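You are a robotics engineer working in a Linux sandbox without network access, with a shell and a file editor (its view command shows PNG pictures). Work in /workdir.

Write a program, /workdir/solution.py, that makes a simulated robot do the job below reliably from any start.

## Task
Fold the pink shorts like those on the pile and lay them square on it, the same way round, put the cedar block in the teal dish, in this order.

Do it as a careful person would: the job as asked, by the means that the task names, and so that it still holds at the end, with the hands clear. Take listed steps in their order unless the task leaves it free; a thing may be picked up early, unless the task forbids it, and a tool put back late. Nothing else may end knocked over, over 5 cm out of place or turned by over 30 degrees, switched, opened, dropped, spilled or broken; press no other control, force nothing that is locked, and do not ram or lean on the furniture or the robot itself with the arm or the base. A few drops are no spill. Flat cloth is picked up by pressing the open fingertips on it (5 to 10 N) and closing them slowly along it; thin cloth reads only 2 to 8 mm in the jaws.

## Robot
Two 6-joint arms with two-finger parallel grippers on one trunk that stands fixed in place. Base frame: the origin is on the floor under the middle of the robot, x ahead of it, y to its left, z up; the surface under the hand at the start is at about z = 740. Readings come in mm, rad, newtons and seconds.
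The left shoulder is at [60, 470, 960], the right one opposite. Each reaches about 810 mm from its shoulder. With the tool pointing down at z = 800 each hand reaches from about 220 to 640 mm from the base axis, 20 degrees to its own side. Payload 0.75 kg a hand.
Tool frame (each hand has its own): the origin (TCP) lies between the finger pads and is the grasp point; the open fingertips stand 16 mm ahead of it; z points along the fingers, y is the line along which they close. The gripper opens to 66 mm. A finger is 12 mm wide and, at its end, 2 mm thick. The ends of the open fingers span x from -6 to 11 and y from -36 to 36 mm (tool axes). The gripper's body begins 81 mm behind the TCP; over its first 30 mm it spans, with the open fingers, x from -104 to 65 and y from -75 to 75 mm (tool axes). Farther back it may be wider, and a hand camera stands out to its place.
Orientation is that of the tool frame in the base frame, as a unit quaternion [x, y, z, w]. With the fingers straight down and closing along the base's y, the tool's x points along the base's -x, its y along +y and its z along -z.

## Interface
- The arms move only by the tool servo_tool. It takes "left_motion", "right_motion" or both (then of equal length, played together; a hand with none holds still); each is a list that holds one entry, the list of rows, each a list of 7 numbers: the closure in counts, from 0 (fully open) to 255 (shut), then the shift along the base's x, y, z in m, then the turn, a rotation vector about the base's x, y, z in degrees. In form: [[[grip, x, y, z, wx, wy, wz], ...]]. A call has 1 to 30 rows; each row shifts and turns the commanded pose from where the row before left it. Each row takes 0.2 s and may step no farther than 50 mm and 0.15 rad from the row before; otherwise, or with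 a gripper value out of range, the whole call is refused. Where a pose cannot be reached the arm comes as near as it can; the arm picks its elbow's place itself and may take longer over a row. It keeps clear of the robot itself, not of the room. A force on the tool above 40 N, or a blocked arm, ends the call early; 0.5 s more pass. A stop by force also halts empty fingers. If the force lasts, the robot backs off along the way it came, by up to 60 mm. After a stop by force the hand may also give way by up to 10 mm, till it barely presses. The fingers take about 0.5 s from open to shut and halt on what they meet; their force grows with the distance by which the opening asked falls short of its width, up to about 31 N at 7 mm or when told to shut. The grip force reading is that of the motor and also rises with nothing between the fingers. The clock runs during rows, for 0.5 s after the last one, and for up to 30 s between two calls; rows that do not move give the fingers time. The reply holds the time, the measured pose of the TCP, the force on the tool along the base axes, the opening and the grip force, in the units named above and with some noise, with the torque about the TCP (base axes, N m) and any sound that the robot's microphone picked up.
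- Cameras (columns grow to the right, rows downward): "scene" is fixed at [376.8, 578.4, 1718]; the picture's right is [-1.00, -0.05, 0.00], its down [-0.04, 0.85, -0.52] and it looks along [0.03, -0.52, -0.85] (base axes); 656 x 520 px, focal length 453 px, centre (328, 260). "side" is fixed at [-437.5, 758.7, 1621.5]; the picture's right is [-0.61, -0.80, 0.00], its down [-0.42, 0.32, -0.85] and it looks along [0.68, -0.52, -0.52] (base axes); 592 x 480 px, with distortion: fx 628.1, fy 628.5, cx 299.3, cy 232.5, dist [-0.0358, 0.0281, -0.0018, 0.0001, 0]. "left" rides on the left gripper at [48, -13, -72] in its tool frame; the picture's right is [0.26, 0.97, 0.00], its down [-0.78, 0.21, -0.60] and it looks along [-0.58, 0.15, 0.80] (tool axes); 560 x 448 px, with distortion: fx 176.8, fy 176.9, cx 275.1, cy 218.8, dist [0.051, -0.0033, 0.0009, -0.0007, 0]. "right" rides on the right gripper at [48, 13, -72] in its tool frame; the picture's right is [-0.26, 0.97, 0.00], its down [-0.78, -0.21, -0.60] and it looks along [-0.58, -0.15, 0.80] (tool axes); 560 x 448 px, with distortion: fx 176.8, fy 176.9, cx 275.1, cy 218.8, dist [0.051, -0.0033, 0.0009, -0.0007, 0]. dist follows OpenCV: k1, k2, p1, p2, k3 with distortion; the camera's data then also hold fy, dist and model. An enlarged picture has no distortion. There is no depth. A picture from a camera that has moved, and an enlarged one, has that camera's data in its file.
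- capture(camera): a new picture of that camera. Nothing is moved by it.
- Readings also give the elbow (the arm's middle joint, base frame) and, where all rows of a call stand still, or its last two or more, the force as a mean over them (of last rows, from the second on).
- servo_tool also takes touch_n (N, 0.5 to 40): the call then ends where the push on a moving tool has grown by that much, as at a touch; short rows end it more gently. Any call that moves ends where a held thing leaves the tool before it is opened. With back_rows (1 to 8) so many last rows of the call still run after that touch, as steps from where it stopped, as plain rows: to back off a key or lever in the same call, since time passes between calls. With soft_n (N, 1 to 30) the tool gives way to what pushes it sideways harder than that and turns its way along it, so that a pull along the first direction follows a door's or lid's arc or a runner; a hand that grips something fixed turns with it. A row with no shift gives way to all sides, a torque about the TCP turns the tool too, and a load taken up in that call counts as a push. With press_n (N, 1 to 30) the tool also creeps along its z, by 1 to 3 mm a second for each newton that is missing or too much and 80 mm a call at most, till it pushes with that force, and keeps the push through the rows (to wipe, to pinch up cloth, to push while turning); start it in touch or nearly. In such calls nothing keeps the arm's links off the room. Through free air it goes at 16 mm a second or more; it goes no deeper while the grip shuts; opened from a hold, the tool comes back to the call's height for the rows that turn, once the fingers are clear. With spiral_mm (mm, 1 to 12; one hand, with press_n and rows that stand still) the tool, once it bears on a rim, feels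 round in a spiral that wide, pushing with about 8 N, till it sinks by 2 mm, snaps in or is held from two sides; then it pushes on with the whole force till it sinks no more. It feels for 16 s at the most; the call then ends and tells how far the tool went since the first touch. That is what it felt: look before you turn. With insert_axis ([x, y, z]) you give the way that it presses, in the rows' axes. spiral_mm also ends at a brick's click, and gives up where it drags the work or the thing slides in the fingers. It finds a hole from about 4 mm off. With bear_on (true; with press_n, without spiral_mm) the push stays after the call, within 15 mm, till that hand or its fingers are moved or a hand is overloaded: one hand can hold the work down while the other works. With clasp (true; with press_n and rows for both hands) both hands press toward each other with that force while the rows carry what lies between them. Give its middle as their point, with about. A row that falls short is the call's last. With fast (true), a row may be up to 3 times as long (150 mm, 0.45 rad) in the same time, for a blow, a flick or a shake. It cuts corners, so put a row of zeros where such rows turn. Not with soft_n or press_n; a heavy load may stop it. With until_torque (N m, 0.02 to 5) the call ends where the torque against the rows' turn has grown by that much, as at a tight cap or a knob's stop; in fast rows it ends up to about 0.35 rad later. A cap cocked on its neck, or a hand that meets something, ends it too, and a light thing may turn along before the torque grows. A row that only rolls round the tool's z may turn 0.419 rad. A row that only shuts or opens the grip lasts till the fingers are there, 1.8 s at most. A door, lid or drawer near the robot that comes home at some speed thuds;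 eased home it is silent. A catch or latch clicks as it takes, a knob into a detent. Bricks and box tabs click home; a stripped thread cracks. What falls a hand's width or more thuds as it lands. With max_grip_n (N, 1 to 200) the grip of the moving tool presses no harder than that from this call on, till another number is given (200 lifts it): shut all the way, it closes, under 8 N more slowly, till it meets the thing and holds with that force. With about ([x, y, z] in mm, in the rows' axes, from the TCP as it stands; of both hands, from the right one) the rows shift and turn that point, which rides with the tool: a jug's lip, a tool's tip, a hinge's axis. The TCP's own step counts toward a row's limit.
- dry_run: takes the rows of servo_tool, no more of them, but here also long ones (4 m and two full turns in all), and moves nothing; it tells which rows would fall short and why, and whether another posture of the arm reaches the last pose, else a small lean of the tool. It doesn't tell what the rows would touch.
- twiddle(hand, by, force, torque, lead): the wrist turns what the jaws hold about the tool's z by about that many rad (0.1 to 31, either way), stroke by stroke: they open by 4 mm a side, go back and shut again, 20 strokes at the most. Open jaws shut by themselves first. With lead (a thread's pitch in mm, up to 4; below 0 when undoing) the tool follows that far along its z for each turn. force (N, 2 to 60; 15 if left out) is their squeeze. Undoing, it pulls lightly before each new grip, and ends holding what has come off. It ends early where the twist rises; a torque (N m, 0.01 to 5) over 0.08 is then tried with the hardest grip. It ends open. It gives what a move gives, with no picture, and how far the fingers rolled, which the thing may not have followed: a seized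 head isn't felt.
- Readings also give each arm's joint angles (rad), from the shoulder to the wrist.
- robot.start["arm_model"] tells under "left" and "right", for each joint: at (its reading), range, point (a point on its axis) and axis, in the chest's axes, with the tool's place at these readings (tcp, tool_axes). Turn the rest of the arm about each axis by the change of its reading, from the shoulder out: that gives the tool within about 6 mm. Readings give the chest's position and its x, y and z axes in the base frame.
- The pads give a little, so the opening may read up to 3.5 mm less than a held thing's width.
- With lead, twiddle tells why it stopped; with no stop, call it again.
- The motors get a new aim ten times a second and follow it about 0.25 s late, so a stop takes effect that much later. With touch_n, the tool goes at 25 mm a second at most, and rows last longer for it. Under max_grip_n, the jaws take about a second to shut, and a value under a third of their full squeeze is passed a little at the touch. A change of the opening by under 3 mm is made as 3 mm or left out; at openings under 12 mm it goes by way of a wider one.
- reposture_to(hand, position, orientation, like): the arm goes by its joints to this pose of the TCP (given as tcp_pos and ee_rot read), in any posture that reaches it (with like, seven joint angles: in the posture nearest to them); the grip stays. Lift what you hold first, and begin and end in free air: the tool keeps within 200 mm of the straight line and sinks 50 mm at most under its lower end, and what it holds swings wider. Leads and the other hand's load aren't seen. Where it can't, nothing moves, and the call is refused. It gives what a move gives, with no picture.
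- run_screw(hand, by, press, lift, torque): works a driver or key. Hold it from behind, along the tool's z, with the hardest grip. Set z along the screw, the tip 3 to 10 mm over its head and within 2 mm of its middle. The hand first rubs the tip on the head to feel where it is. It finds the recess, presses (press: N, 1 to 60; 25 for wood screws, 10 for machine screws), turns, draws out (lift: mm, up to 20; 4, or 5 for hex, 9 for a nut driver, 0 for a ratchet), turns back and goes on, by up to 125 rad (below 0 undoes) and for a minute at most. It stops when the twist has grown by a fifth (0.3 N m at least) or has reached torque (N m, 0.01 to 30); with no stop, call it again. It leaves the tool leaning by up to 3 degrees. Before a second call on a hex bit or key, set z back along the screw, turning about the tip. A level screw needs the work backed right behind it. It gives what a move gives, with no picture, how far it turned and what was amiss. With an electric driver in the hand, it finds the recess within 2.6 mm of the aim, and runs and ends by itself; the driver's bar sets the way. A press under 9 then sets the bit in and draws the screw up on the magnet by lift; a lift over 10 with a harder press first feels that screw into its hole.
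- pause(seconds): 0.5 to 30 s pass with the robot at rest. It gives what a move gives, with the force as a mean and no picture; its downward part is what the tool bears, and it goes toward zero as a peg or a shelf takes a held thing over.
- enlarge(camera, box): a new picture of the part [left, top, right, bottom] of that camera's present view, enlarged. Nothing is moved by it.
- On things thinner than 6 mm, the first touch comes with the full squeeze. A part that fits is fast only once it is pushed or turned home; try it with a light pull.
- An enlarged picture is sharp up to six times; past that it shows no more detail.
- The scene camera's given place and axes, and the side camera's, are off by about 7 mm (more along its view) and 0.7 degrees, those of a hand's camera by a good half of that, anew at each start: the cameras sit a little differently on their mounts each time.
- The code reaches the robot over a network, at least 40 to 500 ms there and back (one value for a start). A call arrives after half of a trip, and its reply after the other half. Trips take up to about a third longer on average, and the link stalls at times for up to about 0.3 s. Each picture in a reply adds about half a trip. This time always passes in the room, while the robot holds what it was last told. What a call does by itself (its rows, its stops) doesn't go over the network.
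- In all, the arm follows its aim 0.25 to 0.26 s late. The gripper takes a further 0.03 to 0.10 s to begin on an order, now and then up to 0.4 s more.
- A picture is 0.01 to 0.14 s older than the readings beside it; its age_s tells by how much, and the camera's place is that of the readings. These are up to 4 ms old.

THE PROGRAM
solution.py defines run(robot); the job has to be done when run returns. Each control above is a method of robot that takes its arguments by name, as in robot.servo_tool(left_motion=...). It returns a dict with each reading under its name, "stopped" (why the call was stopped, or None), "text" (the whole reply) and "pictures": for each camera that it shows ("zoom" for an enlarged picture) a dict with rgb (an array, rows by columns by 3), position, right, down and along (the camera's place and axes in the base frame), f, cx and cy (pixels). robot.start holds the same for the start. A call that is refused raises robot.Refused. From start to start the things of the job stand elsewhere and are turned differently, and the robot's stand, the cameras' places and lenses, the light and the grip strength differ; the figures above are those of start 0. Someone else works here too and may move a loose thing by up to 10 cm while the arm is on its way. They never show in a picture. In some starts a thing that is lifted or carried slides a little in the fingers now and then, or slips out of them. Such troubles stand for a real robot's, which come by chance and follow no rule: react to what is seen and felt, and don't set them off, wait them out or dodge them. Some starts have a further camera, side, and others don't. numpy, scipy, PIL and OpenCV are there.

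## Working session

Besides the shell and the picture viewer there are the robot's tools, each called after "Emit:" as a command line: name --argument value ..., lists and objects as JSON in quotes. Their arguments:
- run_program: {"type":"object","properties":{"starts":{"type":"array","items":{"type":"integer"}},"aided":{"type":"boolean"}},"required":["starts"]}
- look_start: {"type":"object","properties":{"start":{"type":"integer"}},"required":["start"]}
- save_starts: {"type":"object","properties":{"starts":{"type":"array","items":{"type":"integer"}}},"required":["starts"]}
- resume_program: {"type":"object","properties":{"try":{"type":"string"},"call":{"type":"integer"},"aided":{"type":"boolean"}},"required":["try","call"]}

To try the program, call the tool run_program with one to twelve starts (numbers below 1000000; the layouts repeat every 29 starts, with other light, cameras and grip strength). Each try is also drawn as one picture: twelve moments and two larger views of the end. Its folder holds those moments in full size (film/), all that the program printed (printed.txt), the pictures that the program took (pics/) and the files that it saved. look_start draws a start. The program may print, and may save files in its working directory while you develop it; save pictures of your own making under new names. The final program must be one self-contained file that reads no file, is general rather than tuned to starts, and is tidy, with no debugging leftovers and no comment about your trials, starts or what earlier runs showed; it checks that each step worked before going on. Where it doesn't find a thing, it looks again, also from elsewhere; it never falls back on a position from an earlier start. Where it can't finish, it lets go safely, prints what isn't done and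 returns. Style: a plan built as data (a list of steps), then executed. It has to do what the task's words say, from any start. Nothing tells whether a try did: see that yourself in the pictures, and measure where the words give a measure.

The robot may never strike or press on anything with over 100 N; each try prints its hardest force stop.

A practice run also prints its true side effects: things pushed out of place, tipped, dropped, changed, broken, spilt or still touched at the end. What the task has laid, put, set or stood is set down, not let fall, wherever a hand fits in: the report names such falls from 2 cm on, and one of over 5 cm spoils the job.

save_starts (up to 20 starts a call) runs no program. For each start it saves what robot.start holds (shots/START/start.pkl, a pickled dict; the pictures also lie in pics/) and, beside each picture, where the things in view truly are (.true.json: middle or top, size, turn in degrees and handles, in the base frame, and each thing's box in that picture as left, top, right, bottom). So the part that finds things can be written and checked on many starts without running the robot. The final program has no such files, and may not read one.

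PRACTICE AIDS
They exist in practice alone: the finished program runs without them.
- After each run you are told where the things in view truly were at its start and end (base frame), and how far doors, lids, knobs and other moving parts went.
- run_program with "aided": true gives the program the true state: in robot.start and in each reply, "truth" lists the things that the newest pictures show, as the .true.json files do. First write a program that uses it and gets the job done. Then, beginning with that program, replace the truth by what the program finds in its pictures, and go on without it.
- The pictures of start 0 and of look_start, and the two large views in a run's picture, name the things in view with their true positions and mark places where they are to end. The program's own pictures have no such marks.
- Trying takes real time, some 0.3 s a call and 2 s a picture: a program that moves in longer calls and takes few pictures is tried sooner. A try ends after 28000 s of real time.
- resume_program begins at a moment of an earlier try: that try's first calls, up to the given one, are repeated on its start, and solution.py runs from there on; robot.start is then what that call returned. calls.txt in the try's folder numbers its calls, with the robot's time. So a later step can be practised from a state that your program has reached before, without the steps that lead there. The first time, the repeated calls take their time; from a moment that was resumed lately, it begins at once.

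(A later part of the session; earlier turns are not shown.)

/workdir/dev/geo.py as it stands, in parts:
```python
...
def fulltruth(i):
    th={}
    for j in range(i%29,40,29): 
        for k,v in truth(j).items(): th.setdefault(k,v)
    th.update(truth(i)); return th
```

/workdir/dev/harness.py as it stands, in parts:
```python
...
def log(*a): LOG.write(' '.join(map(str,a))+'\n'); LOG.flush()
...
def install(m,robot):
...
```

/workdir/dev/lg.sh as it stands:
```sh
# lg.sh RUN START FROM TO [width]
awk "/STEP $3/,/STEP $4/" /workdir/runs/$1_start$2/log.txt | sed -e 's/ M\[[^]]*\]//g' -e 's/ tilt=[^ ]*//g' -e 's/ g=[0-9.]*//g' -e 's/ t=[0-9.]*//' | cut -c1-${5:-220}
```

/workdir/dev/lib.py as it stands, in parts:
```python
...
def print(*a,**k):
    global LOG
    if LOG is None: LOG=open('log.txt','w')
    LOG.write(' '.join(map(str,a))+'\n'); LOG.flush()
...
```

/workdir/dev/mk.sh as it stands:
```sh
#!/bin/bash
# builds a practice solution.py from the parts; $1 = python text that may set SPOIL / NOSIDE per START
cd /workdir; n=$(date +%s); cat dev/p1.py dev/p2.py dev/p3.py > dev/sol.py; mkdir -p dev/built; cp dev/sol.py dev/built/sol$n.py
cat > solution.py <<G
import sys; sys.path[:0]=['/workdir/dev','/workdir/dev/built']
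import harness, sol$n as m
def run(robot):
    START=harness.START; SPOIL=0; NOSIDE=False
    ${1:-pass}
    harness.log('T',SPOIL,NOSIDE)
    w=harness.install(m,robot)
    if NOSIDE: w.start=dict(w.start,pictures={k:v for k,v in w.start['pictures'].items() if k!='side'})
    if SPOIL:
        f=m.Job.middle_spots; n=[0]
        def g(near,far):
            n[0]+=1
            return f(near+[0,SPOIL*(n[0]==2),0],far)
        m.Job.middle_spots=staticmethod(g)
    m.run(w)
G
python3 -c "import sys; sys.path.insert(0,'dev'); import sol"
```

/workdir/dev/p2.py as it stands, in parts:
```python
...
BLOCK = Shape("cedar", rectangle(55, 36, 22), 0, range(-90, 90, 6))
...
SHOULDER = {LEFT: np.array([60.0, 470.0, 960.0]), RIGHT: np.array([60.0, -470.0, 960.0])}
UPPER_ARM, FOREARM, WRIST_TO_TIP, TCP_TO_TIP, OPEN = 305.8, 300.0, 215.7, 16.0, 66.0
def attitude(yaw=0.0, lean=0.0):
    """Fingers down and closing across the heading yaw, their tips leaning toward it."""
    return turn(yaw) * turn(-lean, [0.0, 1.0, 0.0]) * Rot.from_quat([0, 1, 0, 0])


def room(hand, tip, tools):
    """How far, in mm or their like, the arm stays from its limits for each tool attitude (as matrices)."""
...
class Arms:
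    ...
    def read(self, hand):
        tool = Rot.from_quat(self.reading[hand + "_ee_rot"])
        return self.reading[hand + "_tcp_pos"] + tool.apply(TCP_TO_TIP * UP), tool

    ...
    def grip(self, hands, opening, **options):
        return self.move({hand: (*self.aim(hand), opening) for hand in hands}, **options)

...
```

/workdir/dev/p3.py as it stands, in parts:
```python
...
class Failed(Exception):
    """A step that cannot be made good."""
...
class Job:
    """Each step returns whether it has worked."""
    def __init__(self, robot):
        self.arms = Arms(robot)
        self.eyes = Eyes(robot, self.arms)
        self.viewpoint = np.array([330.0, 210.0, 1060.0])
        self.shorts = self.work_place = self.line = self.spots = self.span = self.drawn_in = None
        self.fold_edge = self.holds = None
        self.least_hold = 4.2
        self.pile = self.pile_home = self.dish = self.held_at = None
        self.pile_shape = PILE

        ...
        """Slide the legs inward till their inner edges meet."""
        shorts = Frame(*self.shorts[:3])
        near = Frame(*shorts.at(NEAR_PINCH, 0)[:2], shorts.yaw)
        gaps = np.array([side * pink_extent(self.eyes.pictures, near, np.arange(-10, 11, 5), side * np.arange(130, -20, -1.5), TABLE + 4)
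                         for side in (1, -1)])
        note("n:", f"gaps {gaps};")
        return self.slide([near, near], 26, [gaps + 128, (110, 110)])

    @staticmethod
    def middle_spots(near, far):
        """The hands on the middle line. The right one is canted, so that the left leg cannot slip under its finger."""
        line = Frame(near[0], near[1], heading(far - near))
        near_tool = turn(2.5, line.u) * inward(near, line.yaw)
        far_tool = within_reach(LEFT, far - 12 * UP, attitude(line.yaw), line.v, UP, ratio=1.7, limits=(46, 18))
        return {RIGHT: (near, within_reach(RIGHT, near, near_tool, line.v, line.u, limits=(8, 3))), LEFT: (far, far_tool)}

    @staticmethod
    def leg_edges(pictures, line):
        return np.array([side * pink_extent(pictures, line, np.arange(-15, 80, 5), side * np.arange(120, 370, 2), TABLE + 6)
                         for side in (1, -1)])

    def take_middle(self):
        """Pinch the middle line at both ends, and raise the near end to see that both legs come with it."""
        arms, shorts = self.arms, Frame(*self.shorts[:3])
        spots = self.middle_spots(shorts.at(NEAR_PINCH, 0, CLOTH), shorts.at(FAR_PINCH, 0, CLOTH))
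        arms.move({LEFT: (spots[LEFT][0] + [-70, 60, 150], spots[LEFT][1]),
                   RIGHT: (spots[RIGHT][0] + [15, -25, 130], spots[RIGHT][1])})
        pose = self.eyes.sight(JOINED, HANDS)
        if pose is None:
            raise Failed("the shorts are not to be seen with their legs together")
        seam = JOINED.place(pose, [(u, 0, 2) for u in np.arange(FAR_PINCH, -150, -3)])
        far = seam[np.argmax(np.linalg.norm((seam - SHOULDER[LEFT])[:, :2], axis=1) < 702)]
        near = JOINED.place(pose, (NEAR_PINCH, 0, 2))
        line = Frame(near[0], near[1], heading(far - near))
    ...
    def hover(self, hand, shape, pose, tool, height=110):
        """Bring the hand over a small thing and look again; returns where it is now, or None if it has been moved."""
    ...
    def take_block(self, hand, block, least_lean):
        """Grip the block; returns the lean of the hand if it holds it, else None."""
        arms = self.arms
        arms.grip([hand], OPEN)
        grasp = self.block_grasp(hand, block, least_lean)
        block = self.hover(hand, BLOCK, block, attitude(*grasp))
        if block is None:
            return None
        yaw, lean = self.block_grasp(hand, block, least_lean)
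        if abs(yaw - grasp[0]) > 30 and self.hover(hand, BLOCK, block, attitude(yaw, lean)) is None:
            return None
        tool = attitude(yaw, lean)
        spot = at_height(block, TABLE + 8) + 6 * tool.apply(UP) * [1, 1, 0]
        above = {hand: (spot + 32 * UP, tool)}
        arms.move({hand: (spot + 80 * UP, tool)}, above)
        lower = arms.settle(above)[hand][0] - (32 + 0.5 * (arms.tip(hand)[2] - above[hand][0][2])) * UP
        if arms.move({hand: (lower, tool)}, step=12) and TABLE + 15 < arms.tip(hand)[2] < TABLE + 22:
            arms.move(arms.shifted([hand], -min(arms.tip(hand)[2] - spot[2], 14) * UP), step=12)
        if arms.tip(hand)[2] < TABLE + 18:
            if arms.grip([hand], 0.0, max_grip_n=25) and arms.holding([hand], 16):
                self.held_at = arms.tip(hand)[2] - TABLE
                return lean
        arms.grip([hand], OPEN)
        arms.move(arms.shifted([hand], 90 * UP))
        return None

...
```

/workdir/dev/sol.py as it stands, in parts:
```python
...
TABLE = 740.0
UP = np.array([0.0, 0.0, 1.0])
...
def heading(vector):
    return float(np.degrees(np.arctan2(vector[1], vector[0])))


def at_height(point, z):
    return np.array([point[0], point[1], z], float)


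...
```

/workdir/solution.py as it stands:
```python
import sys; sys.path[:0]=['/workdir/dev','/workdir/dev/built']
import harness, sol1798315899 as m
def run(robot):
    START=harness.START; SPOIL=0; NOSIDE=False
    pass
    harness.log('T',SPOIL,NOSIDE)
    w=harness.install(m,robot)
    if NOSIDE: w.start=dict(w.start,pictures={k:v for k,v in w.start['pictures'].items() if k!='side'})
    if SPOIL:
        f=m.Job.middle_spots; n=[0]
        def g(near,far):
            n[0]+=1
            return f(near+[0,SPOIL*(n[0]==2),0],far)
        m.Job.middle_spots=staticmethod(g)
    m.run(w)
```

```bash
cd /workdir/dev && python3 - <<'E'
s=open('p3.py').read()
a=s.index('    @staticmethod\n    def block_grasp'); b=s.index('    @staticmethod\n    def pointing')
s=s[:a]+'''    @staticmethod
    def block_grasp(hand, block, least_lean):
        """The fingertips' spot, yaw and lean for the best grip on the block: across its width, else along its length."""
        turns = np.concatenate([np.arange(-32, 33, 8), 90 + np.arange(-6, 7, 6)])
        turns, leans, short = np.reshape(np.meshgrid(np.append(turns, turns + 180), np.arange(least_lean, 49, 3.0), [0, 12]), (3, -1))
        yaws = (block[2] + turns + 180) % 360 - 180
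        tools = np.array([attitude(yaw, lean).as_matrix() for yaw, lean in zip(yaws, leans)])
        spots = at_height(block, TABLE + 8) + (6 - short / np.sin(np.radians(leans + 1)))[:, None] * tools[:, :, 2] * [1, 1, 0]
        space = np.minimum(room(hand, spots, tools), room(hand, spots + 60 * UP, tools))
        askew, lengthwise = np.abs((turns + 45) % 90 - 45), np.abs(turns % 180 - 90) < 45
        cost = leans + 1.5 * askew + 40 * lengthwise + 3 * short + 3 * np.maximum(0, 8 - space)
        cost[(space < -14) | (np.abs(yaws - heading(block[:2] - SHOULDER[hand][:2])) > 110)] = np.inf
        best = cost.argmin()
        if np.isinf(cost[best]):
            raise Failed("the block is out of reach")
        return spots[best], yaws[best], leans[best]

'''+s[b:]
s=s.replace('''        grasp = self.block_grasp(hand, block, least_lean)
        block = self.hover(hand, BLOCK, block, attitude(*grasp))
        if block is None:
            return None
        yaw, lean = self.block_grasp(hand, block, least_lean)
        if abs(yaw - grasp[0]) > 30 and self.hover(hand, BLOCK, block, attitude(yaw, lean)) is None:
            return None
        tool = attitude(yaw, lean)
        spot = at_height(block, TABLE + 8) + 6 * tool.apply(UP) * [1, 1, 0]
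        above''','''        _, first_yaw, lean = self.block_grasp(hand, block, least_lean)
        block = self.hover(hand, BLOCK, block, attitude(first_yaw, lean))
        if block is None:
            return None
        spot, yaw, lean = self.block_grasp(hand, block, least_lean)
        tool = attitude(yaw, lean)
        if abs(yaw - first_yaw) > 30 and self.hover(hand, BLOCK, block, tool) is None:
            return None
        spot = spot + tool.apply([0, (0, 3, -3)[self.misses % 3], 0])
        above''')
s=s.replace('''                return lean
        arms.grip([hand], OPEN)''','''                return lean
        self.misses += 1
        arms.grip([hand], OPEN)''')
s=s.replace("        self.least_hold = 4.2\n","        self.least_hold, self.misses = 4.2, 0\n")
# simpler spots
s=s.replace("spots = at_height(block, TABLE + 8) + (6 - short / np.sin(np.radians(leans + 1)))[:, None] * tools[:, :, 2] * [1, 1, 0]",
"ahead = np.stack([np.cos(np.radians(yaws)), np.sin(np.radians(yaws)), 0 * yaws], -1)\n        spots = at_height(block, TABLE + 8) + (leans / 10 - short)[:, None] * ahead")
open('p3.py','w').write(s)
E
bash mk.sh; python3 - <<'E'
import sys; sys.path.insert(0,'/workdir/dev')
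import geo,numpy as np,sol as m,time
rng=np.random.default_rng(0); n=f=L=0
for i in (4,13,15,16,17,19,21,22):
    b=geo.fulltruth(i).get('cedar block'); c=np.array([*b['centre'][:2],b['yaw']])
    s,y,l=m.Job.block_grasp('right',c,15.); t=(y-c[2]+90)%180-90
    fails=0
    for k in range(12):
        a=k*np.pi/6; d=c+[90*np.cos(a),90*np.sin(a),rng.uniform(-20,20)]
        try: m.Job.block_grasp('right',d,15.)
        except m.Failed: fails+=1
    print(i,f'{(s[:2]-c[:2]).round()} yaw {y:.0f} lean {l:.0f} turn {t:.0f} room {m.room("right",s,m.attitude(y,l).as_matrix()):.0f} fails {fails}')
t=time.time(); print(m.Job.block_grasp('right',np.array([778,-305,-90.]),15.),time.time()-t)
E
python3 mock.py 0 4 5 13 15 16 17 20 21 22 2>&1 | tail -30; sed -n '155,160p' ../runs/033_start16/calls.txt
```

```text
4 [1. 1.] yaw 33 lean 15 turn -90 room 14 fails 0
13 [3. 1.] yaw 18 lean 33 turn 0 room 12 fails 3
15 [3. 4.] yaw 57 lean 48 turn 0 room 8 fails 2
16 [ 3. -0.] yaw -7 lean 30 turn -90 room 17 fails 2
17 [ 4. -1.] yaw -19 lean 42 turn 0 room 12 fails 3
19 [3. 1.] yaw 11 lean 27 turn 0 room 17 fails 1
21 [ 4. -1.] yaw -8 lean 42 turn -90 room 11 fails 4
22 [ 4. -1.] yaw -22 lean 39 turn 16 room 9 fails 2
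(array([ 770.83944235, -305.75260494,  748.        ]), np.float64(6.0), np.float64(48.0)) 0.01042938232421875
start 0 time 229
  reach take_middle 630 left -1 [635.0, 83.0, 728.0] [0.68, -0.14, -0.72]
  reach take_middle 630 left -1 [635.0, 83.0, 728.0] [0.68, -0.14, -0.72]
  reach take_middle 630 left -1 [635.0, 83.0, 728.0] [0.68, -0.14, -0.72]
  reach take_middle 630 left -1 [635.0, 83.0, 728.0] [0.68, -0.14, -0.72]
start 4 time 230
start 5 time 229
start 13 time 257
  reach take_middle 630 left -1 [635.0, 83.0, 728.0] [0.68, -0.14, -0.72]
  reach take_middle 630 left -1 [635.0, 83.0, 728.0] [0.68, -0.14, -0.72]
  reach take_middle 630 left -1 [635.0, 83.0, 728.0] [0.68, -0.14, -0.72]
  reach take_middle 630 left -1 [635.0, 83.0, 728.0] [0.68, -0.14, -0.72]
start 15 time 262
start 16 time 257
  reach take_middle 630 left -1 [635.0, 83.0, 728.0] [0.68, -0.14, -0.72]
  reach take_middle 630 left -1 [635.0, 83.0, 728.0] [0.68, -0.14, -0.72]
  reach take_middle 630 left -1 [635.0, 83.0, 728.0] [0.68, -0.14, -0.72]
  reach take_middle 630 left -1 [635.0, 83.0, 728.0] [0.68, -0.14, -0.72]
start 17 time 261
start 20 time 256
start 21 time 259
start 22 time 232
155 181.0 s capture
156 181.2 s capture
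157 181.4 s capture
158 182.9 s servo_tool
159 184.1 s servo_tool
160 184.2 s capture
```

```bash
cd /workdir && cat > dev/mkx.sh <<'E'
#!/bin/bash
# practice solution.py with a free body: $1 = python text (indented by 4), has START, m, w, harness
cd /workdir; n=$(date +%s); cat dev/p1.py dev/p2.py dev/p3.py > dev/built/sol$n.py
cat > solution.py <<G
import sys; sys.path[:0]=['/workdir/dev','/workdir/dev/built']
import harness, numpy as np, sol$n as m
def run(robot):
    START=harness.START
    w=harness.install(m,robot)
    try: body(w,START)
    except m.Failed as e: harness.log('FAILED',e)
def body(w,START):
$1
G
python3 -m py_compile solution.py
E
bash dev/mkx.sh "    j=m.Job(w); m.note('job',j); j.survey(); j.see_pile(m.Frame(360,-460,0)); m.note('step','deliver_block'); harness.log('OK',j.deliver_block()); j.clear_hands()"
```

```text
(no output)
```

Emit:
run_program --starts '[16,45,74,103,132,19,48,77,4,21,15,17]' --aided true

```text
start 16: the program ran to its end; ended at 62 s after 61 calls; force stops 0; side effects: none; picture: runs/034_start16/film.png
truly, at the start (base frame, mm): pink shorts middle [426.0, 40.0, 743.0], its own corners (two of the hem, then the upper outer ends) [[188.0, -277.0, 746.0], [188.0, 357.0, 746.0], [668.0, 239.0, 746.0], [667.0, -155.0, 750.0]], the middle of its top edge [668.0, 40.0, 743.0], 100% lying open; cedar block middle [719.0, -362.0, 751.0], turned -97.0 degrees; teal dish top [621.0, 379.0, 744.0], turned -125.0 degrees; folded blue shorts middle [386.0, -445.0, 764.0], turned -92.0 degrees; folded yellow shorts middle [392.0, -451.0, 748.0], turned -95.0 degrees; teal dish middle [621.0, 379.0, 751.0], turned -125.0 degrees
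truly, at the end (base frame, mm): pink shorts middle [426.0, 40.0, 742.0], its own corners (two of the hem, then the upper outer ends) [[189.0, -276.0, 745.0], [188.0, 358.0, 745.0], [668.0, 239.0, 745.0], [667.0, -155.0, 749.0]], the middle of its top edge [668.0, 40.0, 742.0], 100% lying open; cedar block middle [611.0, 371.0, 755.0], turned -10.0 degrees; teal dish top [621.0, 379.0, 744.0], turned -125.0 degrees; folded blue shorts middle [386.0, -445.0, 764.0], turned -92.0 degrees; folded yellow shorts middle [392.0, -451.0, 748.0], turned -95.0 degrees; teal dish middle [621.0, 379.0, 751.0], turned -125.0 degrees

start 45: the program ran to its end; ended at 65 s after 61 calls; force stops 0; side effects: none; picture: runs/034_start45/film.png
truly, at the start (base frame, mm): pink shorts middle [426.0, 40.0, 743.0], its own corners (two of the hem, then the upper outer ends) [[188.0, -277.0, 746.0], [188.0, 357.0, 746.0], [668.0, 239.0, 746.0], [667.0, -155.0, 750.0]], the middle of its top edge [668.0, 40.0, 743.0], 100% lying open; cedar block middle [719.0, -362.0, 751.0], turned -97.0 degrees; teal dish top [621.0, 379.0, 744.0], turned -125.0 degrees; folded blue shorts middle [386.0, -445.0, 764.0], turned -92.0 degrees; folded yellow shorts middle [392.0, -451.0, 748.0], turned -95.0 degrees
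truly, at the end (base frame, mm): pink shorts middle [426.0, 40.0, 742.0], its own corners (two of the hem, then the upper outer ends) [[188.0, -278.0, 744.0], [188.0, 358.0, 745.0], [668.0, 239.0, 745.0], [667.0, -155.0, 749.0]], the middle of its top edge [667.0, 40.0, 742.0], 100% lying open; cedar block middle [603.0, 385.0, 771.0], turned -178.0 degrees; teal dish top [623.0, 385.0, 744.0], turned -126.0 degrees; folded blue shorts middle [386.0, -445.0, 764.0], turned -92.0 degrees; folded yellow shorts middle [392.0, -451.0, 748.0], turned -95.0 degrees; teal dish middle [623.0, 385.0, 751.0], turned -126.0 degrees

start 74: the program ran to its end; ended at 80 s after 61 calls; force stops 0; side effects: none; picture: runs/034_start74/film.png
truly, at the start (base frame, mm): pink shorts middle [426.0, 40.0, 743.0], its own corners (two of the hem, then the upper outer ends) [[188.0, -277.0, 746.0], [188.0, 357.0, 746.0], [668.0, 239.0, 746.0], [667.0, -155.0, 750.0]], the middle of its top edge [668.0, 40.0, 743.0], 100% lying open; cedar block middle [719.0, -362.0, 751.0], turned -97.0 degrees; teal dish top [621.0, 379.0, 744.0], turned -125.0 degrees; folded blue shorts middle [386.0, -445.0, 764.0], turned -92.0 degrees; folded yellow shorts middle [392.0, -451.0, 748.0], turned -95.0 degrees
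truly, at the end (base frame, mm): pink shorts middle [426.0, 40.0, 742.0], its own corners (two of the hem, then the upper outer ends) [[189.0, -277.0, 744.0], [188.0, 358.0, 745.0], [668.0, 239.0, 745.0], [667.0, -156.0, 749.0]], the middle of its top edge [668.0, 40.0, 742.0], 100% lying open; cedar block middle [620.0, 377.0, 755.0], turned -9.0 degrees; teal dish top [621.0, 379.0, 744.0], turned -125.0 degrees; folded blue shorts middle [386.0, -445.0, 764.0], turned -92.0 degrees; folded yellow shorts middle [392.0, -451.0, 748.0], turned -95.0 degrees; teal dish middle [621.0, 379.0, 751.0], turned -125.0 degrees

start 103: the program ran to its end; ended at 60 s after 61 calls; force stops 0; side effects: none; picture: runs/034_start103/film.png
truly, at the start (base frame, mm): pink shorts middle [426.0, 40.0, 743.0], its own corners (two of the hem, then the upper outer ends) [[188.0, -277.0, 746.0], [188.0, 357.0, 746.0], [668.0, 239.0, 746.0], [667.0, -155.0, 750.0]], the middle of its top edge [668.0, 40.0, 743.0], 100% lying open; cedar block middle [719.0, -362.0, 751.0], turned -97.0 degrees; teal dish top [621.0, 379.0, 744.0], turned -125.0 degrees; teal dish middle [621.0, 379.0, 751.0], turned -125.0 degrees; folded blue shorts middle [386.0, -445.0, 764.0], turned -92.0 degrees; folded yellow shorts middle [392.0, -451.0, 748.0], turned -95.0 degrees
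truly, at the end (base frame, mm): pink shorts middle [427.0, 41.0, 742.0], its own corners (two of the hem, then the upper outer ends) [[190.0, -273.0, 744.0], [188.0, 356.0, 745.0], [668.0, 239.0, 745.0], [667.0, -155.0, 749.0]], the middle of its top edge [668.0, 40.0, 742.0], 100% lying open; cedar block middle [622.0, 380.0, 755.0], turned -11.0 degrees; teal dish top [620.0, 383.0, 744.0], turned -126.0 degrees; folded blue shorts middle [386.0, -445.0, 764.0], turned -92.0 degrees; folded yellow shorts middle [392.0, -451.0, 748.0], turned -95.0 degrees; teal dish middle [620.0, 383.0, 751.0], turned -126.0 degrees

start 132: the program ran to its end; ended at 64 s after 61 calls; force stops 0; side effects: none; picture: runs/034_start132/film.png
truly, at the start (base frame, mm): pink shorts middle [426.0, 40.0, 743.0], its own corners (two of the hem, then the upper outer ends) [[188.0, -277.0, 746.0], [188.0, 357.0, 746.0], [668.0, 239.0, 746.0], [667.0, -155.0, 750.0]], the middle of its top edge [668.0, 40.0, 743.0], 100% lying open; cedar block middle [719.0, -362.0, 751.0], turned -97.0 degrees; teal dish top [621.0, 379.0, 744.0], turned -125.0 degrees; folded blue shorts middle [386.0, -445.0, 764.0], turned -92.0 degrees; folded yellow shorts middle [392.0, -451.0, 748.0], turned -95.0 degrees
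truly, at the end (base frame, mm): pink shorts middle [426.0, 40.0, 742.0], its own corners (two of the hem, then the upper outer ends) [[188.0, -278.0, 745.0], [188.0, 358.0, 745.0], [668.0, 239.0, 745.0], [667.0, -156.0, 749.0]], the middle of its top edge [668.0, 40.0, 743.0], 100% lying open; cedar block middle [617.0, 377.0, 755.0], turned -10.0 degrees; teal dish top [621.0, 379.0, 744.0], turned -125.0 degrees; folded blue shorts middle [386.0, -445.0, 764.0], turned -92.0 degrees; folded yellow shorts middle [392.0, -451.0, 748.0], turned -95.0 degrees; teal dish middle [621.0, 379.0, 751.0], turned -125.0 degrees

start 19: the program ran to its end; ended at 63 s after 61 calls; force stops 0; side effects: none; picture: runs/034_start19/film.png
truly, at the start (base frame, mm): pink shorts middle [476.0, -60.0, 743.0], its own corners (two of the hem, then the upper outer ends) [[238.0, -377.0, 746.0], [238.0, 257.0, 746.0], [718.0, 139.0, 746.0], [717.0, -255.0, 750.0]], the middle of its top edge [718.0, -60.0, 743.0], 100% lying open; cedar block middle [721.0, -427.0, 751.0], turned -169.0 degrees; teal dish top [585.0, 321.0, 744.0], turned -84.0 degrees; folded blue shorts middle [391.0, -545.0, 764.0], turned -83.0 degrees; folded yellow shorts middle [398.0, -550.0, 748.0], turned -86.0 degrees; teal dish middle [585.0, 321.0, 751.0], turned -84.0 degrees
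truly, at the end (base frame, mm): pink shorts middle [477.0, -61.0, 742.0], its own corners (two of the hem, then the upper outer ends) [[238.0, -377.0, 744.0], [239.0, 251.0, 743.0], [718.0, 139.0, 745.0], [717.0, -256.0, 749.0]], the middle of its top edge [718.0, -60.0, 743.0], 100% lying open; cedar block middle [579.0, 319.0, 755.0], turned -15.0 degrees; teal dish top [585.0, 321.0, 744.0], turned -84.0 degrees; folded blue shorts middle [391.0, -545.0, 764.0], turned -83.0 degrees; folded yellow shorts middle [398.0, -550.0, 748.0], turned -86.0 degrees; teal dish middle [585.0, 321.0, 751.0], turned -84.0 degrees

start 48: the program ran to its end; ended at 78 s after 61 calls; force stops 0; side effects: none; picture: runs/034_start48/film.png
truly, at the start (base frame, mm): pink shorts middle [476.0, -60.0, 743.0], its own corners (two of the hem, then the upper outer ends) [[238.0, -377.0, 746.0], [238.0, 257.0, 746.0], [718.0, 139.0, 746.0], [717.0, -255.0, 750.0]], the middle of its top edge [718.0, -60.0, 743.0], 100% lying open; cedar block middle [721.0, -427.0, 751.0], turned -169.0 degrees; teal dish top [585.0, 321.0, 744.0], turned -84.0 degrees; folded blue shorts middle [391.0, -545.0, 764.0], turned -83.0 degrees; folded yellow shorts middle [398.0, -550.0, 748.0], turned -86.0 degrees
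truly, at the end (base frame, mm): pink shorts middle [476.0, -62.0, 742.0], its own corners (two of the hem, then the upper outer ends) [[238.0, -378.0, 744.0], [239.0, 253.0, 744.0], [715.0, 139.0, 745.0], [717.0, -256.0, 749.0]], the middle of its top edge [718.0, -60.0, 743.0], 100% lying open; cedar block middle [582.0, 321.0, 755.0], turned -15.0 degrees; teal dish top [585.0, 321.0, 744.0], turned -84.0 degrees; folded blue shorts middle [391.0, -545.0, 764.0], turned -83.0 degrees; folded yellow shorts middle [398.0, -550.0, 748.0], turned -86.0 degrees; teal dish middle [585.0, 321.0, 751.0], turned -84.0 degrees

start 77: the program ran to its end; ended at 65 s after 61 calls; force stops 0; side effects: none; picture: runs/034_start77/film.png
truly, at the start (base frame, mm): pink shorts middle [476.0, -60.0, 743.0], its own corners (two of the hem, then the upper outer ends) [[238.0, -377.0, 746.0], [238.0, 257.0, 746.0], [718.0, 139.0, 746.0], [717.0, -255.0, 750.0]], the middle of its top edge [718.0, -60.0, 743.0], 100% lying open; cedar block middle [721.0, -427.0, 751.0], turned -169.0 degrees; teal dish top [585.0, 321.0, 744.0], turned -84.0 degrees; folded blue shorts middle [391.0, -545.0, 764.0], turned -83.0 degrees; folded yellow shorts middle [398.0, -550.0, 748.0], turned -86.0 degrees; teal dish middle [585.0, 321.0, 751.0], turned -84.0 degrees
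truly, at the end (base frame, mm): pink shorts middle [476.0, -61.0, 742.0], its own corners (two of the hem, then the upper outer ends) [[238.0, -378.0, 744.0], [239.0, 254.0, 745.0], [715.0, 139.0, 745.0], [717.0, -256.0, 749.0]], the middle of its top edge [717.0, -60.0, 743.0], 100% lying open; cedar block middle [581.0, 321.0, 755.0], turned -14.0 degrees; teal dish top [585.0, 321.0, 744.0], turned -84.0 degrees; folded blue shorts middle [391.0, -545.0, 764.0], turned -83.0 degrees; folded yellow shorts middle [398.0, -550.0, 748.0], turned -86.0 degrees; teal dish middle [585.0, 321.0, 751.0], turned -84.0 degrees

start 4: the program ran to its end; ended at 72 s after 65 calls; force stops 0; side effects: none; picture: runs/034_start4/film.png
truly, at the start (base frame, mm): pink shorts middle [476.0, 90.0, 743.0], its own corners (two of the hem, then the upper outer ends) [[238.0, -227.0, 746.0], [238.0, 407.0, 746.0], [718.0, 289.0, 746.0], [717.0, -105.0, 750.0]], the middle of its top edge [718.0, 90.0, 743.0], 100% lying open; cedar block middle [651.0, -271.0, 751.0], turned -57.0 degrees; teal dish top [627.0, 440.0, 744.0], turned -99.0 degrees; folded blue shorts middle [407.0, -418.0, 764.0], turned -89.0 degrees; folded yellow shorts middle [414.0, -424.0, 748.0], turned -91.0 degrees
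truly, at the end (base frame, mm): pink shorts middle [477.0, 91.0, 742.0], its own corners (two of the hem, then the upper outer ends) [[237.0, -221.0, 743.0], [238.0, 408.0, 745.0], [718.0, 289.0, 745.0], [717.0, -106.0, 749.0]], the middle of its top edge [718.0, 90.0, 743.0], 100% lying open; cedar block middle [626.0, 438.0, 755.0], turned 176.0 degrees; teal dish top [627.0, 440.0, 744.0], turned -99.0 degrees; folded blue shorts middle [407.0, -418.0, 764.0], turned -89.0 degrees; folded yellow shorts middle [414.0, -424.0, 748.0], turned -91.0 degrees; teal dish middle [627.0, 440.0, 751.0], turned -99.0 degrees

start 21: the program ran to its end; ended at 71 s after 61 calls; force stops 0; side effects: none; picture: runs/034_start21/film.png
truly, at the start (base frame, mm): pink shorts middle [426.0, 40.0, 743.0], its own corners (two of the hem, then the upper outer ends) [[188.0, -277.0, 746.0], [188.0, 357.0, 746.0], [668.0, 239.0, 746.0], [667.0, -155.0, 750.0]], the middle of its top edge [668.0, 40.0, 743.0], 100% lying open; cedar block middle [719.0, -252.0, 751.0], turned -98.0 degrees; teal dish top [638.0, 364.0, 744.0], turned -117.0 degrees; folded blue shorts middle [342.0, -457.0, 764.0], turned -80.0 degrees; folded yellow shorts middle [349.0, -462.0, 748.0], turned -83.0 degrees; teal dish middle [638.0, 364.0, 751.0], turned -117.0 degrees
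truly, at the end (base frame, mm): pink shorts middle [429.0, 42.0, 742.0], its own corners (two of the hem, then the upper outer ends) [[193.0, -269.0, 743.0], [188.0, 355.0, 745.0], [668.0, 240.0, 745.0], [666.0, -154.0, 749.0]], the middle of its top edge [668.0, 41.0, 742.0], 100% lying open; cedar block middle [639.0, 362.0, 755.0], turned -12.0 degrees; teal dish top [638.0, 364.0, 744.0], turned -117.0 degrees; folded blue shorts middle [342.0, -457.0, 764.0], turned -80.0 degrees; folded yellow shorts middle [349.0, -462.0, 748.0], turned -83.0 degrees; teal dish middle [638.0, 364.0, 751.0], turned -117.0 degrees

start 15: the program ran to its end; ended at 52 s after 46 calls; force stops 0; side effects: fs cedar is still touched; picture: runs/034_start15/film.png
truly, at the start (base frame, mm): pink shorts middle [476.0, -60.0, 743.0], its own corners (two of the hem, then the upper outer ends) [[238.0, -377.0, 746.0], [238.0, 257.0, 746.0], [718.0, 139.0, 746.0], [717.0, -255.0, 750.0]], the middle of its top edge [718.0, -60.0, 743.0], 100% lying open; cedar block middle [716.0, -347.0, 751.0], turned -123.0 degrees; teal dish top [614.0, 294.0, 744.0], turned -87.0 degrees; folded blue shorts middle [398.0, -549.0, 764.0], turned -85.0 degrees; folded yellow shorts middle [404.0, -554.0, 748.0], turned -88.0 degrees; teal dish middle [614.0, 294.0, 751.0], turned -87.0 degrees
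truly, at the end (base frame, mm): pink shorts middle [476.0, -60.0, 743.0], its own corners (two of the hem, then the upper outer ends) [[238.0, -377.0, 746.0], [238.0, 257.0, 746.0], [718.0, 139.0, 746.0], [717.0, -255.0, 750.0]], the middle of its top edge [718.0, -60.0, 743.0], 100% lying open; cedar block middle [477.0, -553.0, 995.0], turned -178.0 degrees; teal dish top [614.0, 294.0, 744.0], turned -87.0 degrees; folded blue shorts middle [398.0, -549.0, 764.0], turned -85.0 degrees; folded yellow shorts middle [404.0, -554.0, 748.0], turned -88.0 degrees; teal dish middle [614.0, 294.0, 751.0], turned -87.0 degrees

start 17: the program ran to its end; ended at 90 s after 61 calls; force stops 0; side effects: none; picture: runs/034_start17/film.png
truly, at the start (base frame, mm): pink shorts middle [476.0, -60.0, 743.0], its own corners (two of the hem, then the upper outer ends) [[238.0, -377.0, 746.0], [238.0, 257.0, 746.0], [718.0, 139.0, 746.0], [717.0, -255.0, 750.0]], the middle of its top edge [718.0, -60.0, 743.0], 100% lying open; cedar block middle [753.0, -406.0, 751.0], turned -19.0 degrees; teal dish top [595.0, 275.0, 744.0], turned -90.0 degrees; folded blue shorts middle [401.0, -538.0, 764.0], turned -88.0 degrees; folded yellow shorts middle [408.0, -543.0, 748.0], turned -91.0 degrees; teal dish middle [595.0, 275.0, 751.0], turned -90.0 degrees
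truly, at the end (base frame, mm): pink shorts middle [478.0, -59.0, 742.0], its own corners (two of the hem, then the upper outer ends) [[239.0, -375.0, 744.0], [239.0, 252.0, 744.0], [718.0, 139.0, 745.0], [716.0, -255.0, 749.0]], the middle of its top edge [718.0, -60.0, 742.0], 100% lying open; cedar block middle [596.0, 275.0, 755.0], turned 160.0 degrees; teal dish top [595.0, 275.0, 744.0], turned -90.0 degrees; folded blue shorts middle [401.0, -538.0, 764.0], turned -88.0 degrees; folded yellow shorts middle [408.0, -543.0, 748.0], turned -91.0 degrees; teal dish middle [595.0, 275.0, 751.0], turned -90.0 degrees
```

```bash
cd /workdir && bash dev/lg.sh 034 15 deliver_block END 260 ; echo; bash dev/lg.sh 034 45 deliver_block END 150 | tail -27; grep -h "FIND DISH" runs/034_*/log.txt | cut -c1-130
```

```text
STEP deliver_block W=31
14 deliver_block:1001 l[339,418,1021] e[-1,-2,1] F[8,-2,4] w=66.0 a[-0.5,0.6,0.0] 
15 look_for:918 r[465,-402,1019] e[-5,-2,-1] F[-9,-2,-3] w=66.0 a[-0.8,0.5,0.1] 
 FIND BLOCK [714.7,-349.3,58.4] err[-1.3,-2.3,1.4] 0.64 1.0 r[0.7,-0.0,0.7,-0.5,2.2,0.6]off[-1,-3,7]
19 take_block:962 r[466,-402,1019] e[-4,-2,-1] F[-9,-2,-2] w=66.0 a[-0.8,0.4,0.1] 
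20 hover:951 r[686,-378,843] e[-6,-2,-7] F[-14,0,1] w=66.0 a[-0.2,0.4,-0.6] 
 FIND BLOCK [714.0,-349.6,56.5] err[-2.0,-2.6,-0.5] 0.65 1.0 r[0.5,-0.2,0.1,0.7,2.5,4.1]off[0,-3,11]
24 take_block:973 r[711,-346,775] e[-6,0,-5] F[-15,-1,5] w=66.0 a[-0.2,0.5,-0.4] 
25 take_block:975 r[715,-346,746] e[-6,-1,-4] F[-15,0,6] w=66.0 a[0.0,0.5,-0.4] 
26 take_block:978 r[717,-346,747] e[-4,-1,-4] F[-14,1,5] w=35.0 a[0.1,0.4,-0.2] 
27 deliver_block:1010 r[715,-346,778] e[-6,0,-22] F[20,0,-9] w=35.0 a[0.2,1.6,-0.3] 
28 deliver_block:1015 r[590,-329,782] e[14,-5,-13] F[12,3,-8] w=35.0 a[-0.0,0.2,4.6] !! right hand out of reach, approached as far as the arm can: row 6 (row 6: the arm can't take that pose from this posture; short by 19.0 mm and 0.087 rad)
29 deliver_block:1027 r[588,-329,837] e[-2,0,-5] F[1,0,-8] w=35.0 a[-0.2,0.4,0.3] 
30 deliver_block:1001 l[338,418,1020] e[-2,-2,0] F[4,0,1] w=66.0 a[-0.6,0.5,-0.1] 
31 look_for:918 r[524,-329,971] e[4,0,11] F[-13,-4,-4] w=35.0 a[-0.6,-1.5,0.2] 
 FIND BLOCK [176.2,-227.3,-91.0] err[-340.8,102.7,-1.0] 0.46 0.31 r[0.0,0.0,0.0,0.0,0.0,0.0]off[0,-5,7]
35 look_for:918 r[478,-399,1025] e[8,1,5] F[12,3,3] w=35.0 a[-0.7,-0.8,0.1] 
 FIND BLOCK [175.6,-227.4,-89.7] err[-294.4,169.6,-0.7] 0.45 0.31 r[0.0,0.0,0.0,0.0,0.0,0.0]off[0,-5,7]
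39 look_for:918 r[434,-149,1063] e[4,1,13] F[-12,-11,-8] w=35.0 a[-0.8,-1.4,0.7] 
 FIND BLOCK [478.2,570.2,57.9] err[48.2,725.2,-31.1] 0.51 0.11 r[0.0,0.0,0.0,0.0,0.0,0.0]off[0,-5,7]
43 look_for:918 r[481,-559,991] e[1,1,11] F[-11,3,-3] w=35.0 a[-0.2,-0.8,-0.1] 
 FIND BLOCK [176.7,-204.6,-92.6] err[-300.3,348.4,-4.6] 0.46 0.31 r[0.0,0.0,0.0,0.0,0.0,0.0]off[0,-5,7]
FAILED the cedar thing is not to be seen

28 deliver_block:1015 r[585,-243,785] e[-6,-1,-10] F[15,6,-6] w=20.9 a[-1.4,0.8,-0.2] 
29 set_block:989 r[403,-1,785] e[-7,-4,2] F[-11,-11,2] w=20.9 a[-0.1,-0.1,-0.1] 
30 set_block:990 r[410,1,747] e[-6,-5,2] F[-9,-10,6] w=20.9 a[-0.1,0.1,0.1] 
31 set_block:992 r[413,1,747] e[-3,-5,2] F[-9,-9,5] w=53.9 a[-0.1,-0.1,-0.1] 
32 set_block:994 r[413,-13,828] e[-2,-1,-13] F[10,10,-6] w=53.9 a[-0.5,0.8,-0.1] 
33 deliver_block:1001 r[340,-422,1019] e[0,-2,-1] F[0,0,-7] w=66.1 a[-0.8,0.8,0.3] 
34 look_for:918 l[348,1,960] e[-2,1,0] F[-9,16,-4] w=66.1 a[-0.0,0.2,-0.1] 
 FIND BLOCK [426.8,-21.5,-77.4] err[9.8,-12.5,-34.4] 0.56 0.86 l[-0.0,-0.5,0.1,1.7,-0.1,0.7]off[0,13,6]
38 take_block:962 l[348,1,960] e[-2,1,0] F[-8,15,-4] w=66.1 a[0.1,0.2,-0.1] 
39 hover:951 l[422,-5,849] e[-2,5,-1] F[-11,13,0] w=66.1 a[0.5,1.6,-0.2] 
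 FIND BLOCK [414.1,-24.1,-78.3] err[-2.9,-15.1,-35.3] 0.6 0.94 l[-0.1,0.1,0.0,-0.8,-0.7,0.4]off[-2,12,5]
43 take_block:973 l[414,-22,784] e[-1,3,4] F[1,-1,3] w=66.1 a[0.0,1.0,-0.3] 
44 take_block:975 l[413,-22,746] e[-2,6,0] F[-10,14,6] w=66.1 a[0.3,1.2,-0.1] 
45 take_block:978 l[413,-24,746] e[-2,4,0] F[-8,12,4] w=20.9 a[0.1,1.2,0.0] 
46 deliver_block:1010 l[409,-18,773] e[-6,10,-23] F[2,-2,-7] w=20.9 a[1.9,2.5,0.0] 
47 hover:951 l[598,389,798] e[-5,4,-2] F[-12,2,2] w=20.9 a[-0.9,0.8,-0.0] 
 FIND DISH [617.9,384.1,-34.6] err[-3.1,5.1,0.4] 0.46 0.87 l[-0.2,0.1,0.1,-2.0,-2.4,-1.2]off[-3,10,4]
51 set_block:989 l[614,385,783] e[-5,1,-2] F[-13,2,2] w=20.9 a[-1.0,0.9,-0.0] 
52 set_block:990 l[617,385,749] e[-7,1,1] F[-12,2,6] w=20.9 a[-0.8,1.0,-0.1] 
53 set_block:992 l[618,379,750] e[-5,-5,2] F[-2,0,5] w=53.4 a[-0.9,0.4,-0.7] 
54 set_block:994 l[605,384,831] e[-10,-1,-16] F[2,0,-7] w=53.9 a[-0.6,2.1,-0.3] 
55 deliver_block:1001 r[340,-422,1023] e[0,-2,3] F[3,0,-2] w=66.1 a[-0.8,0.3,0.3] 
56 look_for:918 l[522,385,949] e[2,1,-11] F[15,-2,1] w=53.9 a[-0.7,0.9,0.1] 
 FIND BLOCK [605.5,391.0,96.2] err[2.5,6.0,4.2] 0.53 0.83 l[0.4,0.1,0.2,-0.6,1.7,0.0]off[-2,14,5]
OK True
60 clear_hands:1040 l[520,384,949] e[0,0,-11] F[7,-2,-3] w=53.9 a[-0.5,1.4,0.1] r[340,-422,1023] e[0,-2,3] F[3,0,-1] w=66.1 a[-0.8,0.2,0.3] 
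61 clear_hands:1041 l[346,422,1024] e[6,2,4] F[9,-2,1] w=64.1 a[-0.6,0.6,0.1] r[340,-422,1023] e[0,-2,3] F[1,0,0] w=66.1 a[-0.8,0.2,0.3] 
 FIND DISH [614.9,376.5,-34.7] err[-6.1,-2.5,0.3] 0.86 0.98 l[0.1,-0.2,0.1,-1.4,-0.6,1.1]off[-1,6,-1]
 FIND DISH [617.0,378.7,-35.4] err[-4.0,-0.3,-0.4] 0.42 0.79 l[-0.3,0.1,-0.0,-1.8,-3.9,-1.8]off[-2,3,-4]
 FIND DISH [616.0,376.7,-35.4]  0.74 0.99 l[0.1,-0.4,0.2,-1.0,-0.2,1.3]off[-1,7,-4]
 FIND DISH [616.2,378.1,-34.9] err[-4.8,-0.9,0.1] 0.43 0.92 l[-0.3,0.1,0.1,-2.1,-4.7,-2.6]off[-2,3,-8]
 FIND DISH [614.5,296.6,2.9] err[0.5,2.6,-0.1] 0.85 0.98 l[0.0,-0.1,0.0,-1.0,-0.3,0.9]off[-3,8,-1]
 FIND DISH [616.9,377.3,-34.8] err[-4.1,-1.7,0.2] 0.79 0.96 l[-0.1,-0.5,-0.3,-0.6,-1.2,1.2]off[-2,7,9]
 FIND DISH [614.6,375.8,-33.9] err[-6.4,-3.2,1.1] 0.56 0.83 l[-0.0,-0.0,0.0,0.8,-0.5,-0.4]off[-1,7,8]
 FIND DISH [593.9,277.0,0.3] err[-1.1,2.0,0.3] 0.79 0.99 l[-0.0,-0.5,-0.1,-1.3,-0.6,1.9]off[-2,4,5]
 FIND DISH [594.6,277.7,0.7] err[-0.4,2.7,0.7] 0.47 0.77 l[-0.1,0.1,0.1,-1.3,-1.6,0.6]off[-2,3,4]
 FIND DISH [590.0,312.3,6.3] err[5.0,-8.7,0.3] 0.81 0.99 l[-0.1,-0.2,-0.1,-1.4,-1.0,1.1]off[-5,6,8]
 FIND DISH [588.6,314.9,5.2] err[3.6,-6.1,-0.8] 0.42 0.82 l[-0.2,-0.1,0.1,2.1,-2.7,-1.0]off[-1,4,6]
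 FIND DISH [634.2,369.0,-27.0] err[-3.8,5.0,0.0] 0.79 1.0 l[-0.1,-0.1,-0.1,-1.4,-0.7,0.7]off[0,8,3]
 FIND DISH [638.5,367.8,-25.8] err[0.5,3.8,1.2] 0.44 0.93 l[-0.2,0.3,-0.1,-4.4,-2.0,-2.9]off[-3,7,-1]
 FIND DISH [624.7,436.3,-9.4]  0.77 0.9 l[0.1,-0.4,-0.1,-0.5,-0.7,0.8]off[2,0,1]
 FIND DISH [624.6,435.8,-9.7] err[-2.4,-4.2,-0.7] 0.57 0.81 l[-0.2,0.0,-0.0,-0.4,-3.3,0.7]off[2,-2,1]
 FIND DISH [615.7,383.6,-35.3]  0.83 0.99 l[0.1,-0.0,0.3,-1.0,0.1,0.7]off[-2,13,6]
 FIND DISH [617.9,384.1,-34.6] err[-3.1,5.1,0.4] 0.46 0.87 l[-0.2,0.1,0.1,-2.0,-2.4,-1.2]off[-3,10,4]
 FIND DISH [584.2,318.7,5.9] err[-0.8,-2.3,-0.1] 0.83 0.99 l[0.1,-0.2,0.1,-0.6,-0.0,0.9]off[-4,5,4]
 FIND DISH [584.2,318.7,5.5] err[-0.8,-2.3,-0.5] 0.51 0.9 l[-0.2,-0.2,0.2,3.0,-2.0,-0.6]off[0,3,3]
 FIND DISH [627.6,376.5,-34.9]  0.85 0.94 l[0.1,-0.1,0.0,-0.6,0.0,0.4]off[-1,10,5]
 FIND DISH [627.2,378.3,-35.9] err[6.2,-0.7,-0.9] 0.4 0.8 l[-0.3,0.2,-0.1,-2.4,-3.0,-3.2]off[-3,7,1]
 FIND DISH [588.0,322.1,6.4] err[3.0,1.1,0.4] 0.86 0.98 l[0.2,-0.2,0.1,-1.2,-0.0,1.2]off[-1,5,9]
 FIND DISH [587.7,318.0,5.2] err[2.7,-3.0,-0.8] 0.48 0.77 l[-0.2,-0.0,-0.0,1.9,-2.6,0.7]off[2,3,8]
```

```bash
cd /workdir && bash dev/lg.sh 034 45 deliver_block END 170 | head -16; grep -h "take_block:978" runs/034_*/log.txt | sed -e 's/ F\[[^]]*\]//' -e 's/ g=.*//' -e 's/take_block:978 t=[0-9.]* //' | paste - - ; grep -h "FIND BLOCK" runs/034_*/log.txt | awk '{print $4}' | tr '\n' ' '
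```

```text
STEP deliver_block W=28
14 deliver_block:1001 l[340,418,1018] e[0,-2,-2] F[9,-2,4] w=66.1 a[-0.7,0.7,0.2] 
15 look_for:918 r[467,-403,1022] e[-3,-3,2] F[-11,-3,-4] w=66.1 a[-0.9,0.5,0.3] 
 FIND BLOCK [715.2,-362.4,82.1] err[-3.8,-0.4,-0.9] 0.56 1.0 r[0.5,-0.5,0.5,0.4,1.7,1.3]off[-1,1,3]
19 take_block:962 r[469,-403,1023] e[-1,-3,3] F[-11,-2,-4] w=66.1 a[-0.8,0.2,0.3] 
20 hover:951 r[682,-363,844] e[-7,-5,-6] F[-15,-2,1] w=66.1 a[-0.9,1.0,-0.3] 
 FIND BLOCK [716.8,-360.0,82.5] err[-2.2,2.0,-0.5] 0.66 1.0 r[0.0,0.1,0.0,-2.0,0.4,1.5]off[-3,0,3]
24 take_block:973 r[718,-365,783] e[-2,-4,3] F[4,0,4] w=66.1 a[-0.9,-0.1,-0.4] 
25 take_block:975 r[714,-354,747] e[-6,3,1] F[-15,-2,7] w=66.1 a[-1.0,0.4,0.4] 
26 take_block:978 r[719,-358,747] e[-2,-2,1] F[-5,-1,5] w=20.9 a[-0.9,-0.2,-0.0] 
27 deliver_block:1010 r[712,-360,773] e[-9,-3,-23] F[2,1,-7] w=20.9 a[-1.1,2.2,0.1] 
28 deliver_block:1015 r[585,-243,785] e[-6,-1,-10] F[15,6,-6] w=20.9 a[-1.4,0.8,-0.2] 
29 set_block:989 r[403,-1,785] e[-7,-4,2] F[-11,-11,2] w=20.9 a[-0.1,-0.1,-0.1] 
30 set_block:990 r[410,1,747] e[-6,-5,2] F[-9,-10,6] w=20.9 a[-0.1,0.1,0.1] 
31 set_block:992 r[413,1,747] e[-3,-5,2] F[-9,-9,5] w=53.9 a[-0.1,-0.1,-0.1] 
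32 set_block:994 r[413,-13,828] e[-2,-1,-13] F[10,10,-6] w=53.9 a[-0.5,0.8,-0.1] 
26 r[720,-364,747] e[-2,0,-1] w=54.1	45 l[410,-1,745] e[-1,2,-2] w=35.0
26 r[714,-364,748] e[-6,-2,0] w=54.2	45 l[398,9,746] e[-5,1,-1] w=35.0
26 r[717,-346,747] e[-4,-1,-4] w=35.0	26 r[720,-363,748] e[-3,-3,-4] w=54.2
45 l[403,7,746] e[-2,1,-1] w=35.0	26 r[757,-407,746] e[-3,2,-3] w=35.2
45 l[404,5,748] e[-2,4,2] w=35.0	26 r[725,-433,745] e[-6,0,-4] w=34.9
45 l[407,-6,745] e[-3,5,-1] w=35.1	26 r[725,-252,749] e[-3,0,-2] w=54.1
45 l[418,4,746] e[0,4,-1] w=35.1	30 r[646,-279,745] e[-4,-3,-4] w=35.1
49 l[394,22,747] e[0,1,0] w=35.0	26 r[719,-358,747] e[-2,-2,1] w=20.9
45 l[413,-24,746] e[-2,4,0] w=20.9	26 r[720,-429,746] e[-3,-1,-2] w=35.4
45 l[394,10,745] e[-2,5,-1] w=35.0	26 r[724,-365,748] e[-4,0,-1] w=54.0
45 l[420,-2,747] e[-3,4,0] w=35.1	26 r[729,-428,745] e[-5,-2,-5] w=35.0
45 l[396,0,748] e[0,4,2] w=35.0	
err[-2.8,-5.1,1.4] err[-2.0,-1.6,0.1] err[-2.9,-2.6,1.2] err[-4.1,-2.9,-0.2] err[1.0,-1.5,-2.7] err[-4.9,-3.5,0.6] err[-4.9,-0.4,0.6] err[-5.7,-1.3,1.7] err[-5.2,-1.2,-0.4] err[-1.0,10.0,0.7] err[-1.3,-2.3,1.4] err[-2.0,-2.6,-0.5] err[-340.8,102.7,-1.0] err[-294.4,169.6,-0.7] err[48.2,725.2,-31.1] err[-300.3,348.4,-4.6] err[-3.0,-0.1,-1.9] err[-2.6,1.8,-0.5] err[-5.2,0.8,2.1] err[-4.8,1.7,-0.3] err[0.3,17.8,1.3] err[0.0,0.6,1.8] err[-0.2,-1.9,-0.8] err[-1.6,-1.0,-0.6] err[-2.4,-1.5,0.2] err[0.9,5.8,2.6] err[2.1,-6.4,-2.0] err[3.4,-6.5,-1.7] err[3.3,-11.6,-0.3] err[-0.8,-10.3,-0.2] err[5.8,6.4,1.8] err[-0.1,5.4,3.0] err[1.3,-1.1,0.2] err[2.2,5.7,-0.8] err[2.7,4.9,0.7] err[11.8,2.8,-3.0] err[-4.8,-0.8,-36.8] err[-5.7,-4.5,-0.2] err[-5.7,-3.9,-0.8] err[-4.8,-1.3,-0.6] err[-4.3,1.6,-0.4] err[0.2,0.3,0.8] err[-3.8,-0.4,-0.9] err[-2.2,2.0,-0.5] err[9.8,-12.5,-34.4] err[-2.9,-15.1,-35.3] err[2.5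,6.0,4.2] err[-1.3,-1.8,-4.3] err[-1.0,-2.4,-1.0] err[-2.8,-10.9,1.2] err[-3.0,-3.6,-0.0] err[2.0,2.4,0.1] err[2.1,-5.9,0.8] err[3.1,-1.9,-0.0] err[3.8,-3.8,-1.0] err[3.4,-5.1,-1.1] err[13.0,9.2,-1.6] err[4.7,-1.3,0.5] err[5.1,-2.0,-1.0] err[1.0,-6.9,1.3] err[0.5,-6.0,0.4] err[4.1,11.3,1.0] 
```

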